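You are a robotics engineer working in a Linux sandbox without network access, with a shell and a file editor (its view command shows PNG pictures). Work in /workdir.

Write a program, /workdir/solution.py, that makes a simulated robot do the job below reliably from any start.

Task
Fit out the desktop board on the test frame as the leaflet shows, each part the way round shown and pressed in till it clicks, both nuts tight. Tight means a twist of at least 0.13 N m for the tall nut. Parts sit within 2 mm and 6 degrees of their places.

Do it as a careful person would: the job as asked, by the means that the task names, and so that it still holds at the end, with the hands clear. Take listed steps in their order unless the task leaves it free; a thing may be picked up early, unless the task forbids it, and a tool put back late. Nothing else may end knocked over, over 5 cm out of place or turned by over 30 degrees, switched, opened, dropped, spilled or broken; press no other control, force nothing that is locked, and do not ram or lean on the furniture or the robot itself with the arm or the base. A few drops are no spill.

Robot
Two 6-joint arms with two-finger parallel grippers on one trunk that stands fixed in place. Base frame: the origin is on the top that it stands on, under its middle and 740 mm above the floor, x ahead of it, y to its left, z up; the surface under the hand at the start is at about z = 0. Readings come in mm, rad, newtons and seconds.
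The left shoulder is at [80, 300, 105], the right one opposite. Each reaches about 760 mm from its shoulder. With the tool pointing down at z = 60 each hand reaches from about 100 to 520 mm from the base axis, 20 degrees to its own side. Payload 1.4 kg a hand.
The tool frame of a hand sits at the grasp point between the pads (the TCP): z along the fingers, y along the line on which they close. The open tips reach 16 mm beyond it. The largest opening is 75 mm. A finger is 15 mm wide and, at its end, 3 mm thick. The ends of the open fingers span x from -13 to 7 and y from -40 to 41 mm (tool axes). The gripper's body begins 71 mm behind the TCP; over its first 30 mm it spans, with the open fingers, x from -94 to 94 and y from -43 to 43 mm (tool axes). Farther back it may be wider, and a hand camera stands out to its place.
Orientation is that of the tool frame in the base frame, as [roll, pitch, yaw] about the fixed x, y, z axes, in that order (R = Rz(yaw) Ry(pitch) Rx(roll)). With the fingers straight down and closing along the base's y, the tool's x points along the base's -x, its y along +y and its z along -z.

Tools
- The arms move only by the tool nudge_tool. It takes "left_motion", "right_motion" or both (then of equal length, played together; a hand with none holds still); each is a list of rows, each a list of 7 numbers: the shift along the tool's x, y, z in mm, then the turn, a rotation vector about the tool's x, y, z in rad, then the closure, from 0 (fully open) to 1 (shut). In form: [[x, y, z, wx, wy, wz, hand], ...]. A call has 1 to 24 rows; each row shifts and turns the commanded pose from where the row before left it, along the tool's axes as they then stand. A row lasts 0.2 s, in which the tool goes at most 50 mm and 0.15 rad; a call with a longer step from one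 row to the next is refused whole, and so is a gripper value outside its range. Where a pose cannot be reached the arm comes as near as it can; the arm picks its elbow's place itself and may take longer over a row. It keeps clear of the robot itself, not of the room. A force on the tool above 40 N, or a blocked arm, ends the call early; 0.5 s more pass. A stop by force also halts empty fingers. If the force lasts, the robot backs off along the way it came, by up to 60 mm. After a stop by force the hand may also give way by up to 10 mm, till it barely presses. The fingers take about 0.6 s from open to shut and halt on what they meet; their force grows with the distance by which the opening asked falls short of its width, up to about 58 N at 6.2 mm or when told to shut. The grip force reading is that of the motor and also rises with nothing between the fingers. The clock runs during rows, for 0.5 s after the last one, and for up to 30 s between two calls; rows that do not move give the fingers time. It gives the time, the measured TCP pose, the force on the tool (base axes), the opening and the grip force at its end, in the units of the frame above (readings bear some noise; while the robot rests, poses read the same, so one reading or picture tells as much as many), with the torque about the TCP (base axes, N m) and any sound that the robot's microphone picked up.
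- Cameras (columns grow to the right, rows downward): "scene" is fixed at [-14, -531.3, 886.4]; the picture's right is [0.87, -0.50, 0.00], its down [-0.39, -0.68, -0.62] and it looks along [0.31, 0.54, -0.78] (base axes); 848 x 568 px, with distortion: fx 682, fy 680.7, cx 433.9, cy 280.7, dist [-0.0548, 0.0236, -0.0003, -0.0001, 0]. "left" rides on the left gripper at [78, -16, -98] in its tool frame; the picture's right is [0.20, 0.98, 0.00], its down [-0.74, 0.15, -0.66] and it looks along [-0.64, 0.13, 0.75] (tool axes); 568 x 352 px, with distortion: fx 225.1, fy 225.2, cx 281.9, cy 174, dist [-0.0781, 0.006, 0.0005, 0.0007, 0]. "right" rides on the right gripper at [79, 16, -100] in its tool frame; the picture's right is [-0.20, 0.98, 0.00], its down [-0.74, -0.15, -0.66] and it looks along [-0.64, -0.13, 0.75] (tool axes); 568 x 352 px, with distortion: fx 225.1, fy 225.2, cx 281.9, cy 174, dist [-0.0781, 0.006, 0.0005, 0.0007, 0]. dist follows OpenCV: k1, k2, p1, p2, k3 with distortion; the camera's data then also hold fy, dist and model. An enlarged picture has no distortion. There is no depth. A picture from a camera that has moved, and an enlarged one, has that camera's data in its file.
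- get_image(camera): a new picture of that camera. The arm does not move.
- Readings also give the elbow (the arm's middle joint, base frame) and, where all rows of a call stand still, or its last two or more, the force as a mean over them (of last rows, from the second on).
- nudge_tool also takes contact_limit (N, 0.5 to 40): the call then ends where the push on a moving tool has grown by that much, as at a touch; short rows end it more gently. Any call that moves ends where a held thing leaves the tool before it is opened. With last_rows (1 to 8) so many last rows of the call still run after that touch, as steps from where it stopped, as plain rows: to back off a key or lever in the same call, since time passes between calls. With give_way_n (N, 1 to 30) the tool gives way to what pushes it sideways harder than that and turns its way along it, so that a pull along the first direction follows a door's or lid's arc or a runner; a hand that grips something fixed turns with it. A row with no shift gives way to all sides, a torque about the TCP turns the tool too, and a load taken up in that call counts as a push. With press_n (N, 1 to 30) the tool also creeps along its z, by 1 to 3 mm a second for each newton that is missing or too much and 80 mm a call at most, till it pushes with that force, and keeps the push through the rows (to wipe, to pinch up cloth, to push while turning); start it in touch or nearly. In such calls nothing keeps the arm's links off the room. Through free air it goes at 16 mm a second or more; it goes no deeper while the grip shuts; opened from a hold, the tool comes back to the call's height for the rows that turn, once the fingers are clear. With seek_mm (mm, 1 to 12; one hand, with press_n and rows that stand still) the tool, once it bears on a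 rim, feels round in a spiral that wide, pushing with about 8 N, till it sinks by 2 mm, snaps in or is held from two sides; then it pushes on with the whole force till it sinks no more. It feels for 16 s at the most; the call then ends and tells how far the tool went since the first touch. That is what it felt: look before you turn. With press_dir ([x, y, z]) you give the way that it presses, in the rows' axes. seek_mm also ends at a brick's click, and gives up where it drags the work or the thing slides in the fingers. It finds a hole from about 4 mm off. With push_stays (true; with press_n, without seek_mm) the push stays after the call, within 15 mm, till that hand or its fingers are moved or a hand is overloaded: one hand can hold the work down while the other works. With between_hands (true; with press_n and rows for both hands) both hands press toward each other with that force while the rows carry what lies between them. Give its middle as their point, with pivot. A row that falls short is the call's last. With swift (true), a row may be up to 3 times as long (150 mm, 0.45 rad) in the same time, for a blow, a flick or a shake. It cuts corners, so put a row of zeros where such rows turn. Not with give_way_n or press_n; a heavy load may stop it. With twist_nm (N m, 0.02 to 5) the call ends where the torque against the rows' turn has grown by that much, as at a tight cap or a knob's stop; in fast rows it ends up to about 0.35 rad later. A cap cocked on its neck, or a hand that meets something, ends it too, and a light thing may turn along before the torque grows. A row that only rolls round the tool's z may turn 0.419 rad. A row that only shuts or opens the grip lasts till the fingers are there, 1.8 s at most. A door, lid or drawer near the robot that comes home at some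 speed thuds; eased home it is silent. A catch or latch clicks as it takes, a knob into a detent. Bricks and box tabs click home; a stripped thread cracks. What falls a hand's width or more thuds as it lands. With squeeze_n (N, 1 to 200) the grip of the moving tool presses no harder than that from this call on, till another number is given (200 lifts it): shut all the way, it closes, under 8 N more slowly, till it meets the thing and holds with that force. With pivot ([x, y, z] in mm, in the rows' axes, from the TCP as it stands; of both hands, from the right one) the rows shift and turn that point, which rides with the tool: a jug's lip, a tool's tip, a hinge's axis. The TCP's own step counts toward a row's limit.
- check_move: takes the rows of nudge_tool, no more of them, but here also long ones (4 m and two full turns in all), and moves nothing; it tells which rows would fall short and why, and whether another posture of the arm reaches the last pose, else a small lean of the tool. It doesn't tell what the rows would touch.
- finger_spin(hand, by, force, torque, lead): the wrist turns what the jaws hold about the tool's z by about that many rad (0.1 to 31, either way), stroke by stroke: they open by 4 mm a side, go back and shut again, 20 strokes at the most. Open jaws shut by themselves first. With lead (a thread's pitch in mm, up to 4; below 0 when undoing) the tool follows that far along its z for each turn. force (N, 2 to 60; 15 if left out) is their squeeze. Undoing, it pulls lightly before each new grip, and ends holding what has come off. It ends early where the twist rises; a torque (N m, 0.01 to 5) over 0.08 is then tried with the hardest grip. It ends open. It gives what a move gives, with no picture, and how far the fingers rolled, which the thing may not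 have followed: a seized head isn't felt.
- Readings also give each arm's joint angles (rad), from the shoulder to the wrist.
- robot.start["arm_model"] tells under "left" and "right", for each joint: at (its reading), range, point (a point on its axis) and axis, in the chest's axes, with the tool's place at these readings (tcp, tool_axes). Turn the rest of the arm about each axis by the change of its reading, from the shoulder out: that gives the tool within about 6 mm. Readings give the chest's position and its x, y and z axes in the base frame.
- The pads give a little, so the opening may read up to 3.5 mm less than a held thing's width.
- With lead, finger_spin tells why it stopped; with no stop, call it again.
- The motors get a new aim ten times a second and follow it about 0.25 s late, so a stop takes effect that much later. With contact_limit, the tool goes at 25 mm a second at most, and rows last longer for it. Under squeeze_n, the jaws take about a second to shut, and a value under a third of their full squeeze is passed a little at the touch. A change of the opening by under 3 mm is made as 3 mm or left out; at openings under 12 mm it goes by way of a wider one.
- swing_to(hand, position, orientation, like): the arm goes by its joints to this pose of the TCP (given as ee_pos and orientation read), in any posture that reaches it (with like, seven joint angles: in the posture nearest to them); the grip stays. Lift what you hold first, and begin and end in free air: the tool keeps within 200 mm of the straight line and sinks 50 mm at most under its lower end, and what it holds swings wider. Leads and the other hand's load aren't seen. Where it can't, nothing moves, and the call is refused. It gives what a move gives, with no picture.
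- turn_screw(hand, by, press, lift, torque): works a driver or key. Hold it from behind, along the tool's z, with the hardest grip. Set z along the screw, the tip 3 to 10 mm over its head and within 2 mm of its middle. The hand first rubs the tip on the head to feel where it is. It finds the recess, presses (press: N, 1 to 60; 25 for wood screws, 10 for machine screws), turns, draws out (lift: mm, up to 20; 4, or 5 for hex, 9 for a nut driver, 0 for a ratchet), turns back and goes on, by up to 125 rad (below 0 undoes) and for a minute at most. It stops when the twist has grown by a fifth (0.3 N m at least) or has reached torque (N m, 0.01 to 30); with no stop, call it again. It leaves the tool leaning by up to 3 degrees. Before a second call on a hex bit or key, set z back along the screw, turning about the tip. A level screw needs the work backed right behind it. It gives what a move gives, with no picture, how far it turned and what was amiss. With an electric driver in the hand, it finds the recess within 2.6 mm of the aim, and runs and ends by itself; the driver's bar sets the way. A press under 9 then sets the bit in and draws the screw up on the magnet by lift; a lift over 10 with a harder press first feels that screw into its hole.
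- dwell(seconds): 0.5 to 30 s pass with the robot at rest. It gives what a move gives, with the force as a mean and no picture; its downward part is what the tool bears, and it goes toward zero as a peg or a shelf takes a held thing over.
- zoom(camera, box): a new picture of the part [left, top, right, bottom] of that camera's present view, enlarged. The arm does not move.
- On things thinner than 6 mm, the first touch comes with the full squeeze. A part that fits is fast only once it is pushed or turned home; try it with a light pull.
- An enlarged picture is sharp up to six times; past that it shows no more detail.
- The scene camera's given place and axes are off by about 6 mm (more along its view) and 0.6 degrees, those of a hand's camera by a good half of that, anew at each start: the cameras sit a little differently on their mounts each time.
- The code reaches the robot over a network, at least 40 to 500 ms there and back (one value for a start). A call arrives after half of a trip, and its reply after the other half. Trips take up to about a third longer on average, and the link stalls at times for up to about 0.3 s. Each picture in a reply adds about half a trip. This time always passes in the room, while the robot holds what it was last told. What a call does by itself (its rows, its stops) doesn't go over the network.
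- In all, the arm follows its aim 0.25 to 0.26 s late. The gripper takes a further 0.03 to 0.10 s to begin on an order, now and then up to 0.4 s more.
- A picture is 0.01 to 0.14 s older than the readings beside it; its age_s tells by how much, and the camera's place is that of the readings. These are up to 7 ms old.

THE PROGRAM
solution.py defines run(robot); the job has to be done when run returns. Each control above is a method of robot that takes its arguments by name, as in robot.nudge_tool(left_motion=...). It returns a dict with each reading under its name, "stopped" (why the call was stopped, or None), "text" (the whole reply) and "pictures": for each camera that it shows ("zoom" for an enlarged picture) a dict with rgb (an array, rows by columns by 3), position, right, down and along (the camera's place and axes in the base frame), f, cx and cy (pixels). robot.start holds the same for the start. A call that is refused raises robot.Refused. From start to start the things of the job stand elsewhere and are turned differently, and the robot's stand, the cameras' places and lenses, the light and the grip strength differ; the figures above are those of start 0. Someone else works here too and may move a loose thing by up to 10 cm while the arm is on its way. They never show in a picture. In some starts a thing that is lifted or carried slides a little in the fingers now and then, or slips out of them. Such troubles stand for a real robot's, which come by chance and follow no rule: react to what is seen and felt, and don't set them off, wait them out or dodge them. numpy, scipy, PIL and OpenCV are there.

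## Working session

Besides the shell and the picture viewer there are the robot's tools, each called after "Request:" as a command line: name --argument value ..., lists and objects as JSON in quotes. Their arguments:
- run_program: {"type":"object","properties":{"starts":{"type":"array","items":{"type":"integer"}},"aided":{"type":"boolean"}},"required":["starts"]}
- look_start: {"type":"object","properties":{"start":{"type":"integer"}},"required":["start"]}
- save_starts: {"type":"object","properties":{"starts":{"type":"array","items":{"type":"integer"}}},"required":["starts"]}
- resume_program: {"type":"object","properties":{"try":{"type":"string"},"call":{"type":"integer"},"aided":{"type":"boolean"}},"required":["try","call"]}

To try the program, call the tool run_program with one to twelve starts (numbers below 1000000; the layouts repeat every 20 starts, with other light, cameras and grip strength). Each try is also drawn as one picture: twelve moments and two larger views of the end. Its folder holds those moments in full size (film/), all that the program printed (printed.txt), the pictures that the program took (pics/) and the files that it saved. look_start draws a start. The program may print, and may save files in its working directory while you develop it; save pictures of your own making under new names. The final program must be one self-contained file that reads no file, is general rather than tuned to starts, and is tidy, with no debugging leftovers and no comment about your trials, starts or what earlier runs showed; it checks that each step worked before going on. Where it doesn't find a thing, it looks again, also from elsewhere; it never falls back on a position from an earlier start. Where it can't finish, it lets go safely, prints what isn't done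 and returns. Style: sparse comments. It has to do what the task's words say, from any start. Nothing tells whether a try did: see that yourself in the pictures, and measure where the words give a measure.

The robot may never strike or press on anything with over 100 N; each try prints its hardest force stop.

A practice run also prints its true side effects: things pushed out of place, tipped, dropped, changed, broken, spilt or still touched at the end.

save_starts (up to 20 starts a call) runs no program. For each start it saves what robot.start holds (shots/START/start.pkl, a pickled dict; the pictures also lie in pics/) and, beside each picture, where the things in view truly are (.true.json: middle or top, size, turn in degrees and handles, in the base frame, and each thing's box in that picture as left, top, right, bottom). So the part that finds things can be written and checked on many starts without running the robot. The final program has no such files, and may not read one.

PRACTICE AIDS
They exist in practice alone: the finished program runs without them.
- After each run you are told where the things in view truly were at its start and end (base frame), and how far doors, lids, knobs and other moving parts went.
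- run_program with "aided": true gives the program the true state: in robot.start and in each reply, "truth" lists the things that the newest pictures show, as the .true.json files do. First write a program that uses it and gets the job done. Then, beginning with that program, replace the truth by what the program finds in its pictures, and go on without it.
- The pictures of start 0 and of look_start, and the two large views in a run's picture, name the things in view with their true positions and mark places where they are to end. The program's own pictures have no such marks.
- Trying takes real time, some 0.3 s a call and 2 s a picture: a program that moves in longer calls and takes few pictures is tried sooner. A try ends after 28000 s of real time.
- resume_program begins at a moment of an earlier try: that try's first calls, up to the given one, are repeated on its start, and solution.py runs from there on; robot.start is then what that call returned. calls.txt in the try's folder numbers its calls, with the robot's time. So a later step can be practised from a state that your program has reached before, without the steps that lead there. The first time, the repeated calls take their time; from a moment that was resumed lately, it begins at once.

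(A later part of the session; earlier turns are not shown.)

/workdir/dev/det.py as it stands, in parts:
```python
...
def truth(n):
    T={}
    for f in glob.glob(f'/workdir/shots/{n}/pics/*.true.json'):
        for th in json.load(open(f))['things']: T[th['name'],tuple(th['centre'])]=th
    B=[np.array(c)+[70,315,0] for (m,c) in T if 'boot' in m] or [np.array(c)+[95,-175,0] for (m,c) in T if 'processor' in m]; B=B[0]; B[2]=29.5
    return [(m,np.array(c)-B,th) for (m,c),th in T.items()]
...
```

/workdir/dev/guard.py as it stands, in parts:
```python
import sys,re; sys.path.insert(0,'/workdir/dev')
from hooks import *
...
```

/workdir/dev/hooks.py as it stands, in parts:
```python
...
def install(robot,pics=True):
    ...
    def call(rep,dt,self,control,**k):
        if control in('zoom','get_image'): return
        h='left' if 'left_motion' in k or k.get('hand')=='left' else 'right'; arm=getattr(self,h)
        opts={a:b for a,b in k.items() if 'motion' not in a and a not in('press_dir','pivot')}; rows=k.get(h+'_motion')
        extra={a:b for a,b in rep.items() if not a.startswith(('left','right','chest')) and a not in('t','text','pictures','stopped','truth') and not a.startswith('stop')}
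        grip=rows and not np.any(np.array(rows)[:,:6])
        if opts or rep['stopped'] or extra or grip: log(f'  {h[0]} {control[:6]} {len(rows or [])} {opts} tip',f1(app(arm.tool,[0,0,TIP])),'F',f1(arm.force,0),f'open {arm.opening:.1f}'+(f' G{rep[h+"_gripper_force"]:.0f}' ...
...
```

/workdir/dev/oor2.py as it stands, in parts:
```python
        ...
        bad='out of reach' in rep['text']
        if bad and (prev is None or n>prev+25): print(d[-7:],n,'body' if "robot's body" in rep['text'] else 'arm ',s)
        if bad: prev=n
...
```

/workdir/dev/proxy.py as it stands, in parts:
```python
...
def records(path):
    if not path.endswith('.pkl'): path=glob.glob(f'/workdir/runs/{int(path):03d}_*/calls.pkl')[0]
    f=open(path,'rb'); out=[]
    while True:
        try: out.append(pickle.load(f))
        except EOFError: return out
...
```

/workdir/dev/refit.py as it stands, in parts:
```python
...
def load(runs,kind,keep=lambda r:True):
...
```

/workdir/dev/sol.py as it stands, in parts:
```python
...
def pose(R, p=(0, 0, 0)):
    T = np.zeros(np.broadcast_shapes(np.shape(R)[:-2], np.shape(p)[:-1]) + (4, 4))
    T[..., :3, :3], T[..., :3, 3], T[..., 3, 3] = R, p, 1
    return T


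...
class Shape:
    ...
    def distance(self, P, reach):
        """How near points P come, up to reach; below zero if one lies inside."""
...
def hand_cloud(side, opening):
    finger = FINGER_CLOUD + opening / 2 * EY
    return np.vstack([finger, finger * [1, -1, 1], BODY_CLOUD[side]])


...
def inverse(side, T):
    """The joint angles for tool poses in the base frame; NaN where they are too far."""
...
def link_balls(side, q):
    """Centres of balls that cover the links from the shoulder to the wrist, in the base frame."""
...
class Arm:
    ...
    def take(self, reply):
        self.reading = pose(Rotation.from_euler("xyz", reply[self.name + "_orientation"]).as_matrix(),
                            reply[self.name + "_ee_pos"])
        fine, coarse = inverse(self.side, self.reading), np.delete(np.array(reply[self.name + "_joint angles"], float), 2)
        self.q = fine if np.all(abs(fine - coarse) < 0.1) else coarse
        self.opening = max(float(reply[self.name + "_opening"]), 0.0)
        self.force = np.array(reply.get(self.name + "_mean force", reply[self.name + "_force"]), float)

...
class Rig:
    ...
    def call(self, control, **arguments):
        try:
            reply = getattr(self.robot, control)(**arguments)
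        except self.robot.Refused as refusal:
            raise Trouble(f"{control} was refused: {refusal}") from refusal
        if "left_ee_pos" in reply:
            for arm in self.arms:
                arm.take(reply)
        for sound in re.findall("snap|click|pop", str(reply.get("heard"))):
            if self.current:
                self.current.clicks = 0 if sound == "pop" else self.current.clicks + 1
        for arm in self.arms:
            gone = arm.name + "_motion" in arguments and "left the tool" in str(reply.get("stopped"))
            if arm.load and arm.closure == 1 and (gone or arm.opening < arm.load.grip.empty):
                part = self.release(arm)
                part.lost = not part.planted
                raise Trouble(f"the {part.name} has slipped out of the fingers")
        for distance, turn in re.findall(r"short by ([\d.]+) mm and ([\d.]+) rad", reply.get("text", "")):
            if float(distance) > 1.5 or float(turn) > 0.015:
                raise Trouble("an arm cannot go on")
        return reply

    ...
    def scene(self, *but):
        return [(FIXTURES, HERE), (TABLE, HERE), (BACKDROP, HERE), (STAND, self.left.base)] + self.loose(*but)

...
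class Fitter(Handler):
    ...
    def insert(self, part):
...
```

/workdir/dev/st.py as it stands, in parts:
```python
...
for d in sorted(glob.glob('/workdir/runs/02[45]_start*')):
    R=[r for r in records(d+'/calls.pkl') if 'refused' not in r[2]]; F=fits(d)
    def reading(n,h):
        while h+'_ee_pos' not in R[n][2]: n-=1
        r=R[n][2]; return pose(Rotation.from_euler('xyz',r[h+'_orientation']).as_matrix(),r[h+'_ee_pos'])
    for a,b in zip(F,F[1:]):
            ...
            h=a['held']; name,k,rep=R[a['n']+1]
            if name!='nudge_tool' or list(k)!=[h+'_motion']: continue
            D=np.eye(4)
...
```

```bash
cd /workdir; cat dev/guard.py; cat > /tmp/v3.py <<'E'
import sys,re; sys.path.insert(0,'/workdir/dev')
from hooks import *
def rep_q(rep,h):
    side=1 if h=='right' else -1
    T=pose(Rotation.from_euler('xyz',rep[h+'_orientation']).as_matrix(),rep[h+'_ee_pos']); return side,inverse(side,T),T
rows=[]
for d in sorted(glob.glob('/workdir/runs/02[245]_start*')):
    R=records(d+'/calls.pkl')
    for n,(name,k,rep) in enumerate(R):
        if name!='nudge_tool' or 'left_ee_pos' not in rep: continue
        h='left' if 'left_motion' in k else 'right'; side,q,T=rep_q(rep,h)
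        if not np.all(np.isfinite(q)): continue
        hit="robot's body" in rep.get('text','')
        op=max(rep[h+'_opening'],0); cloud=app(T,hand_cloud(side,op)); B=link_balls(side,q)
        D=cdist(cloud,B[:12]); i,j=np.unravel_index(D.argmin(),D.shape); st=STAND.distance(cloud,60)
        own=min(D.min()-49,st)
        if hit or own<8:
            P=hand_cloud(side,op); w=[STAND.distance(c[None],60) for c in cloud] if st<D.min()-49 else None
            rows.append((hit,d[-11:],n,h[0],round(D.min()-49),j,P[i].round(),round(st),T[:3,3].round(),T[:3,2].round(1),q.round(2),w and P[np.argmin(w)].round()))
for r in rows:
    if r[0]: print(*r)
print(len(rows)); last=None
for r in rows:
    if not r[0] and (last is None or r[1]!=last[1] or r[2]>last[2]+10): print(*r); last=r
E
python3 /tmp/v3.py | cut -c1-200 | head -50
```

```text
import sys,re; sys.path.insert(0,'/workdir/dev')
from hooks import *
import collections
out=pickle.load(open('/workdir/runs/023_start0/guard.pkl','rb')); st=pickle.load(open('/workdir/shots/0/start.pkl','rb'))
L,R=Arm('left',st),Arm('right',st)
for a in L,R: a.rough_base=HERE; a.errors[18:]=-SAG
kinds=collections.Counter(); rows=[]
for side,Q,qf,text in out:
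    m=re.search(r'row (\d+): ([a-z\' ]+)',text); kinds[m[2] if m else text[:30]]+=1
    if not m or 'other arm' not in m[2]: continue
    k=int(m[1])-1; mover,fixed=(R,L) if side==1 else (L,R)
    A,B=Posture(mover,Q[k],75),Posture(fixed,qf,75); c=[]
    D=np.linalg.norm(A.balls[:,None]-B.balls,axis=-1); i,j=np.unravel_index(D.argmin(),D.shape); c.append((D.min()-84,f'b{i}-b{j}'))
    for X,Y in((A,B),(B,A)):
        D=np.linalg.norm(X.cloud[:,None]-Y.balls,axis=-1); i,j=np.unravel_index(D.argmin(),D.shape); c.append((D.min()-42,f'h{f1(app(inv(X.tool),X.cloud[i]),0)}-b{j}'))
    rows.append((min(c)[0],min(c)[1],clearance(A.cloud,B.shapes,100),k))
print(kinds); print([t[3][:300] for t in out if 'other arm' in t[3]][0])
rows.sort(reverse=True)
for r in rows[:22]: print(f'{r[0]:.0f} {r[1]} hh{r[2]:.0f} k{r[3]}')
print(np.percentile([r[0] for r in rows],[10,25,50,75,90,95]))
True /022_start1 241 r 78 11 [ -33.   26. -145.] 60 [ 364. -150.   99.] [ 0.  0. -1.] [ 0.57  0.28  1.6   1.2   1.57 -1.03] [-15.   8.   5.]
True /022_start1 262 r 79 11 [ -33.   26. -145.] 60 [ 363. -150.   96.] [ 0.  0. -1.] [ 0.57  0.29  1.61  1.19  1.58 -1.05] [-15.   8.   5.]
True /022_start1 1340 r 79 11 [ -18.   11. -145.] 60 [ 281. -115.   83.] [ 0.  -0.1 -1. ] [ 0.85  0.22  1.77  1.19  1.66 -0.75] [-15.   3.   5.]
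True /022_start4 981 l 88 11 [ -44.   31. -145.] 60 [368. -19.  67.] [ 0.5  0.  -0.9] [0.87 0.52 1.41 0.92 1.95 0.84] [-15.   6.   5.]
True /022_start4 1011 l 88 11 [ -44.   31. -145.] 60 [369. -19.  66.] [ 0.5  0.  -0.9] [0.87 0.51 1.42 0.91 1.95 0.84] [-15.   6.   5.]
True /022_start4 1036 l 87 11 [ -44.   31. -145.] 60 [367. -19.  69.] [ 0.5  0.  -0.9] [0.87 0.52 1.4  0.94 1.95 0.84] [-15.   6.   5.]
True /022_start4 1056 l 87 11 [ -44.   31. -145.] 60 [368. -19.  70.] [ 0.5  0.  -0.9] [0.87 0.51 1.4  0.93 1.95 0.84] [-15.   6.   5.]
True /022_start4 1083 l 87 11 [ -44.   31. -145.] 60 [367. -20.  67.] [ 0.5  0.  -0.9] [0.87 0.52 1.4  0.93 1.94 0.84] [-15.   6.   5.]
True /022_start4 1128 l 87 11 [ -44.   31. -145.] 60 [367. -20.  69.] [ 0.5  0.  -0.9] [0.88 0.52 1.39 0.94 1.95 0.85] [-15.   6.   5.]
True /022_start4 1153 l 88 11 [ -44.   31. -145.] 60 [368. -20.  64.] [ 0.4  0.  -0.9] [0.87 0.52 1.41 0.92 1.94 0.84] [-15.   6.   5.]
True /022_start4 1180 l 87 11 [ -44.   31. -145.] 60 [369. -19.  66.] [ 0.5  0.  -0.9] [0.87 0.53 1.4  0.93 1.95 0.85] [-15.   6.   5.]
True /022_start4 1205 l 88 11 [ -44.   31. -145.] 60 [369. -20.  64.] [ 0.5  0.  -0.9] [0.87 0.52 1.41 0.92 1.94 0.84] [-15.   6.   5.]
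True /022_start4 1230 l 88 11 [ -44.   31. -145.] 60 [369. -19.  65.] [ 0.5  0.  -0.9] [0.87 0.52 1.41 0.92 1.95 0.86] [-15.   6.   5.]
True /022_start4 1255 l 86 11 [ -44.   31. -145.] 60 [368. -20.  70.] [ 0.5  0.  -0.9] [0.87 0.53 1.38 0.95 1.95 0.85] [-15.   6.   5.]
True /022_start4 1282 l 88 11 [ -44.   31. -145.] 60 [369. -19.  63.] [ 0.5  0.  -0.9] [0.87 0.52 1.42 0.91 1.95 0.86] [-15.   6.   5.]
True /022_start4 1332 l 88 11 [ -44.   31. -145.] 60 [369. -19.  63.] [ 0.5  0.  -0.9] [0.87 0.52 1.41 0.92 1.95 0.85] [-15.   6.   5.]
True /022_start4 1424 l 88 11 [ -44.   31. -145.] 60 [368. -20.  63.] [ 0.5  0.  -0.9] [0.87 0.52 1.42 0.91 1.95 0.87] [-15.   6.   5.]
True /022_start4 1429 l 88 11 [ -44.   31. -145.] 60 [368. -20.  61.] [ 0.5  0.  -0.9] [0.88 0.52 1.42 0.91 1.95 0.87] [-15.   6.   5.]
True /022_start4 1430 l 88 11 [ -44.   31. -145.] 60 [368. -20.  59.] [ 0.5  0.  -0.9] [0.88 0.52 1.43 0.9  1.95 0.87] [-15.   6.   5.]
True /022_start4 1431 l 89 11 [ -44.   31. -145.] 60 [368. -20.  59.] [ 0.5  0.  -0.9] [0.87 0.52 1.43 0.9  1.96 0.87] [-15.   6.   5.]
True /022_start4 1432 l 89 11 [ -44.   31. -145.] 60 [368. -20.  59.] [ 0.5  0.  -0.9] [0.87 0.52 1.43 0.9  1.96 0.87] [-15.   6.   5.]
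True 024_start16 343 l 5 0 [-40.  47. -59.] 19 [141. 349.  33.] [-0.2 -0.5 -0.8] [-1.12 -0.07  2.46  1.33  1.52  1.48] None
True 024_start19 1316 r -3 1 [ 105.    0. -127.] 16 [ 228. -196.   80.] [ 0.8 -0.4 -0.5] [1.28 0.02 2.34 1.09 2.58 0.43] None
True 024_start19 1319 r -3 1 [ 105.    0. -115.] 16 [ 229. -197.  102.] [ 0.8 -0.4 -0.5] [ 1.28 -0.03  2.3   1.17  2.6   0.41] None
True 024_start19 1322 r -4 1 [ 105.   11. -115.] 16 [ 230. -196.  103.] [ 0.8 -0.4 -0.5] [ 1.29 -0.02  2.3   1.18  2.61  0.4 ] None
True /024_start3 272 r -3 0 [ 105.   32. -127.] 12 [ 166. -127.  182.] [ 0.3  1.  -0.1] [ 0.31 -1.34  2.74  0.41  0.61 -0.14] None
True /024_start3 273 r -3 0 [ 105.   32. -127.] 11 [ 165. -127.  183.] [ 0.3  1.  -0.1] [ 0.3  -1.34  2.74  0.41  0.6  -0.14] None
True /024_start3 556 l -3 0 [-27.  47. -86.] 4 [190. 259.  85.] [ 0.4 -0.4 -0.8] [-0.77 -0.77  2.64  1.22  0.96  0.75] None
True /024_start3 564 l -5 2 [ 105.  -32. -127.] 21 [172. 234.  69.] [ 0.3  0.2 -0.9] [ 1.09 -0.44  2.45  1.16  1.9  -0.38] None
True 025_start24 917 r -1 0 [  6. -54. -60.] 16 [ 167. -326.   45.] [ 0.1  0.5 -0.9] [-1.02 -0.12  2.49  1.19  1.24  0.59] None
True 025_start34 898 r -15 0 [ 105.   32. -127.] -5 [ 162. -138.  202.] [ 0.3  0.9 -0.2] [ 0.35 -1.3   2.58  0.62  0.71 -0.3 ] None
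True 025_start35 1228 r 9 0 [-85.  55. -67.] 21 [ 217. -256.   47.] [ 0.3 -0.2 -0.9] [ 0.93 -0.61  2.66  1.02  1.93 -1.59] None
True 025_start35 1229 r 4 0 [-85.  55. -67.] 20 [ 214. -254.   56.] [ 0.3 -0.2 -0.9] [ 0.97 -0.62  2.63  1.07  1.94 -1.56] None
True 025_start35 1237 r 6 0 [-85.  55. -67.] 18 [ 217. -259.   47.] [ 0.3 -0.2 -0.9] [ 0.93 -0.62  2.67  1.03  1.94 -1.61] None
True 025_start35 1238 r 5 0 [-85.  55. -67.] 18 [ 216. -258.   50.] [ 0.3 -0.2 -0.9] [ 0.94 -0.63  2.66  1.04  1.94 -1.61] None
94
False /022_start1 193 l 8 1 [105.   0. -91.] 29 [222. 267.  90.] [ 0.1  0.4 -0.9] [ 0.57 -0.15  2.17  1.25  2.    0.26] None
False /022_start1 376 l 0 1 [ 105.  -32. -103.] 23 [222. 194.  92.] [-0.2 -0.8 -0.5] [-0.09  0.07  2.22  1.28  0.61 -0.67] None
False /022_start1 1595 l 92 11 [ -55.   26. -145.] -4 [147.  20. 212.] [ 0.6 -0.6 -0.6] [ 1.41 -0.53  2.1   0.77  2.04  1.12] [105. -32. -91.]
False 024_start11 194 l 1 1 [105. -32. -91.] 22 [230. 272.  94.] [ 0.1 -0.4 -0.9] [-0.15 -0.28  2.22  1.18  1.12 -0.49] None
False 024_start11 403 l 4 0 [105. -32. -91.] 18 [226. 202.  87.] [-0.1 -0.7 -0.7] [-0.03 -0.13  2.26  1.16  0.73 -0.76] None
False 024_start16 163 l 3 1 [ 73. -32. -91.] 16 [130. 225.  50.] [-0.1  0.1 -1. ] [ 1.03 -0.3   2.43  1.21  1.54 -0.61] None
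False 024_start16 352 l 2 0 [ 14. -47. -59.] 18 [159. 331.  36.] [-0.  -0.3 -1. ] [-0.4  -0.34  2.48  1.16  1.32 -0.85] None
False 024_start19 931 r 7 0 [ 105.   32. -115.] 21 [ 233. -163.   87.] [ 0.2  0.6 -0.8] [ 0.36 -0.46  2.39  0.78  1.06 -0.39] None
False 024_start19 956 r 7 0 [ 105.   32. -127.] 24 [ 235. -158.   82.] [ 0.2  0.6 -0.8] [ 0.38 -0.46  2.42  0.73  1.06 -0.37] None
False 024_start19 1133 r 7 0 [ 105.   32. -127.] 21 [ 233. -158.   86.] [ 0.2  0.6 -0.8] [ 0.37 -0.46  2.41  0.75  1.05 -0.36] None
False 024_start19 1317 r -1 1 [ 105.   11. -115.] 17 [ 230. -196.  108.] [ 0.8 -0.4 -0.5] [ 1.28 -0.04  2.28  1.21  2.59  0.41] None
False 024_start19 1328 r 2 0 [ 105.    0. -103.] 23 [ 212. -181.   61.] [ 0.8 -0.4 -0.5] [1.39 0.2  2.31 1.15 2.59 0.6 ] None
False /024_start3 557 l -2 0 [-27.  47. -59.] 3 [178. 268. 107.] [ 0.4 -0.4 -0.8] [-0.93 -0.74  2.54  1.41  0.97  0.56] None
False /024_start3 1200 l 102 11 [ -70.  -11. -145.] 3 [218.  11. 199.] [ 0.8 -0.6 -0.2] [ 1.21 -0.72  2.79 -0.31  2.11  1.73] [ 105.    0. -127.]
```

```bash
cd /workdir; cat dev/ed.py; grep -n "in_hand" src/*.py dev/hooks.py dev/full.py dev/pl.py | cut -c1-150; cat dev/pl.py; python3 dev/lg.py 025_start34 880 935 | cut -c1-170
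```

```text
def sub(f,a,b,n=1):
    f='/workdir/'+f; s=open(f).read(); assert s.count(a)==n,(f,a,s.count(a)); open(f,'w').write(s.replace(a,b))
src/c_parts.py:42:        self.T = self.spread = self.seat = self.holder = self.in_hand = self.grip = None
src/c_parts.py:52:        return self.T if self.holder is None else self.holder.tool @ self.in_hand
src/g_rig.py:76:        return Posture(arm, arm.q if q is None else q, arm.opening, arm.load and (arm.load.shape, arm.load.in_hand))
src/j_handle.py:83:                part.in_hand = inv(holder.tool) @ part.T
src/j_handle.py:84:                part.grip = part.grip.moved(inv(part.in_hand))
src/j_handle.py:107:        arm.load, part.holder, part.in_hand, part.grip = part, arm, pads @ inv(grip.G), grip
src/k_fit.py:57:        part.grip, part.in_hand = grip, inv(grip.G)
import sys; sys.path.insert(0,'/workdir/dev')
from det import *
def gs(g): 
    p=app(g.G,[-1,0,TIP]); return f"tip{np.round(p).astype(int)} z{np.round(g.G[:3,2],1)} w{g.width}".replace('  ',' ').replace('[ ','[').replace(' 0. ',' 0 ')
def world(n):
    V,L,R=survey(n); r=Planner.__new__(Planner); r.left,r.right=r.arms=L,R; r.chance=np.random.default_rng(0); L.shunned=[]; R.shunned=[]
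    r.things=[K() for K in KINDS]
    for p,T in zip(r.things,pickle.load(open(f'/workdir/dev/det/{n}.pkl','rb'))): p.T=T
    for p in r.things:
        for _ in range(2): p.T=shift(0,0,-clearance(app(p.T,p.shape.cloud(2.5)),[(FIXTURES,HERE),(TABLE,HERE)],6))@p.T
    for k,p in enumerate(r.things): p.seat=shift(p.seats[sum(type(o) is type(p) for o in r.things[:k])])
    return r
if __name__=='__main__':
  for n in sys.argv[1:]:
    r=world(int(n)); out=[]; t0=time.time()
    for p in r.things:
        t=time.time(); pl=r.plan(p,p.T)
        if len(sys.argv)==2: print(p.name,f'{r.cost:.2f} {time.time()-t:.1f}s',pl and [a.name[0]+' '+gs(g) for a,g in pl])
        out.append(f"{p.name[:3]} "+(''.join(a.name[0] for a,g in pl)+f"{r.cost:.1f}/{np.degrees(angle(pl[-1][1].G[:3,2],-EZ)):.0f}" if pl else 'NONE'))
        p.T=p.seat
    print(n,f'{time.time()-t0:.0f}s',' '.join(out),flush=True)

882 inspect beeper e0.84 c0.76 t0.84 at (-181.2 61.5 -23.5) z (0.49 -0.87 0.01)
882 plan beeper 4.7 ['l tip(1 2 5) z(0.3 0.9 0.3) w10.8', 'r tip(-0 -1 13) z(-0.1 -0.3 -1.0) w12']
882 -- grasp beeper | l jaws 17.2 | e0.77 c0.5 | e0.81 c0.5 | l jaws 3.1 G60 | e0.67 c0.6
892 plan beeper 3.8 ['l tip(1 3 5) z(0.2 0.9 0.2) w10.8', 'r tip(-1 -2 14) z(-0.1 -0.5 -0.9) w12']
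892 -- hand_over beeper | r jaws 25.1 | e0.66 c0.7
897 ## beeper: the right arm cannot go straight there
897 -- withdraw  | e0.66 c0.5 | plan beeper inf None | -- lay_down beeper
899 plan beeper 2.5 ['l tip(0 -2 6) z(0.0 -0.7 0.7) w10.8', 'r tip(0 0 13) z(0.0 0.0 -1.0) w12']
902 -- let_go beeper | l jaws 27.1
904 ## beeper: the beeper has to be gripped anew
904 -- withdraw 
909 inspect beeper e0.79 c0.78 t0.79 at (55.5 224.2 -15.6) z (0.83 0.56 -0.01)
909 plan beeper 3.7 ['l tip(-2 2 5) z(-0.7 0.7 0.3) w10.8', 'r tip(0 1 13) z(0.1 0.3 -1.0) w12']
909 -- grasp beeper | l jaws 27.1 | e0.90 a0.81 c0.6 | e0.89 a0.75 c0.7 | l jaws 11.0 G60 | e0.81 c0.5
919 plan beeper 2.8 ['l tip(-2 2 6) z(-0.6 0.7 0.3) w10.8', 'r tip(1 1 13) z(0.1 0.2 -1.0) w12']
919 -- hand_over beeper | r jaws 25.1 | e0.76 c0.6 | e0.77 c0.6 | r jaws 11.4 G60 | l jaws 25.1 | e0.73 c0.6
933 plan beeper -0.4 ['r tip(1 2 13) z(0.1 0.2 -1.0) w12']
933 -- hover beeper
```

```bash
cd /workdir; cat dev/det.py | head -20; python3 - <<'E'
import json,glob
for n in range(20):
    f=glob.glob(f'/workdir/shots/{n}/pics/*scene.true.json')[0]; J=json.load(open(f))
    L=J if isinstance(J,list) else J.get('things',J)
    if n==0: print([t['name'] for t in L]); print([t for t in L if 'leaflet' in t['name']])
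    b=[t for t in L if 'board' in t['name']][0]; c=b.get('middle') or b.get('top')
    print(n,c,[(t['name'][:12],[round(a-b) for a,b in zip(t.get('middle') or t.get('top'),c)],t.get('size'),t.get('turn')) for t in L if not any(k in t['name'] for k in('board','nut','fan','card','stick','beeper','module','cooler','processor','mat','frame','holder'))])
E
```

```text
import sys,glob,json; sys.path.insert(0,'/workdir/dev')
from dbg import *
def survey(n):
    f=sorted(glob.glob(f'/workdir/runs/*_start{n}/survey.pkl'))[-1]
    V,L,R=pickle.load(open(f,'rb'))
    for v in V: v.rgb=v.rgb.astype(np.float32)
    return V,L,R
def truth(n):
    T={}
    for f in glob.glob(f'/workdir/shots/{n}/pics/*.true.json'):
        for th in json.load(open(f))['things']: T[th['name'],tuple(th['centre'])]=th
    B=[np.array(c)+[70,315,0] for (m,c) in T if 'boot' in m] or [np.array(c)+[95,-175,0] for (m,c) in T if 'processor' in m]; B=B[0]; B[2]=29.5
    return [(m,np.array(c)-B,th) for (m,c),th in T.items()]
KEY={'processor':'processor','cooler':'finned','nut':'nut','fan':'fan','memory stick':'memory','power module':'power','boot stick':'boot','beeper':'beeper','graphics card':'graphics','test card':'test card'}
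def detect(n,verbose=True):
    V,L,R=survey(n); TR=truth(n); t=time.time()
    rel=Relief(V,(-240,-460),(160,460)); P=rel.P
    allowed=np.float32((abs(P[...,0])>100)|(abs(P[...,1])>118))
    parts=[K() for K in KINDS]; scene=[(TABLE,HERE)]; out=[]
    for p in sorted(parts,key=lambda p:-np.prod(p.shape.high-p.shape.low)):
['desktop processor', 'finned cooler', 'tall nut', 'tall nut', 'cooler fan', 'red memory stick', 'red memory stick', 'graphics card', 'red test card', 'power module', 'beeper', 'yellow boot stick', 'rumpled work t-shirt', 'desktop leaflet', 'folded work t-shirt', 'folded work t-shirt']
[{'name': 'desktop leaflet', 'centre': [625.0, 147.0, 133.0], 'size': [420.0, 193.0, 265.0], 'yaw': -89.0, 'tilt': 0, 'foot_top_z': [0.0, 265.0], 'box': [446, 9, 696, 293]}]Traceback (most recent call last):
  File "<stdin>", line 6, in <module>
IndexError: list index out of range
```

```bash
cd /workdir; python3 - <<'E'
import sys; sys.path.insert(0,'dev')
from det import *
for n in range(20):
    print(n,[(m[:6],np.round(c[:2]).astype(int).tolist(),[int(s) for s in th['size']],int(th['yaw'])) for m,c,th in truth(n) if 'leaf' in m or 'shirt' in m])
E
```

```text
Traceback (most recent call last):
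  File "<stdin>", line 4, in <module>
KeyError: 'size'
```

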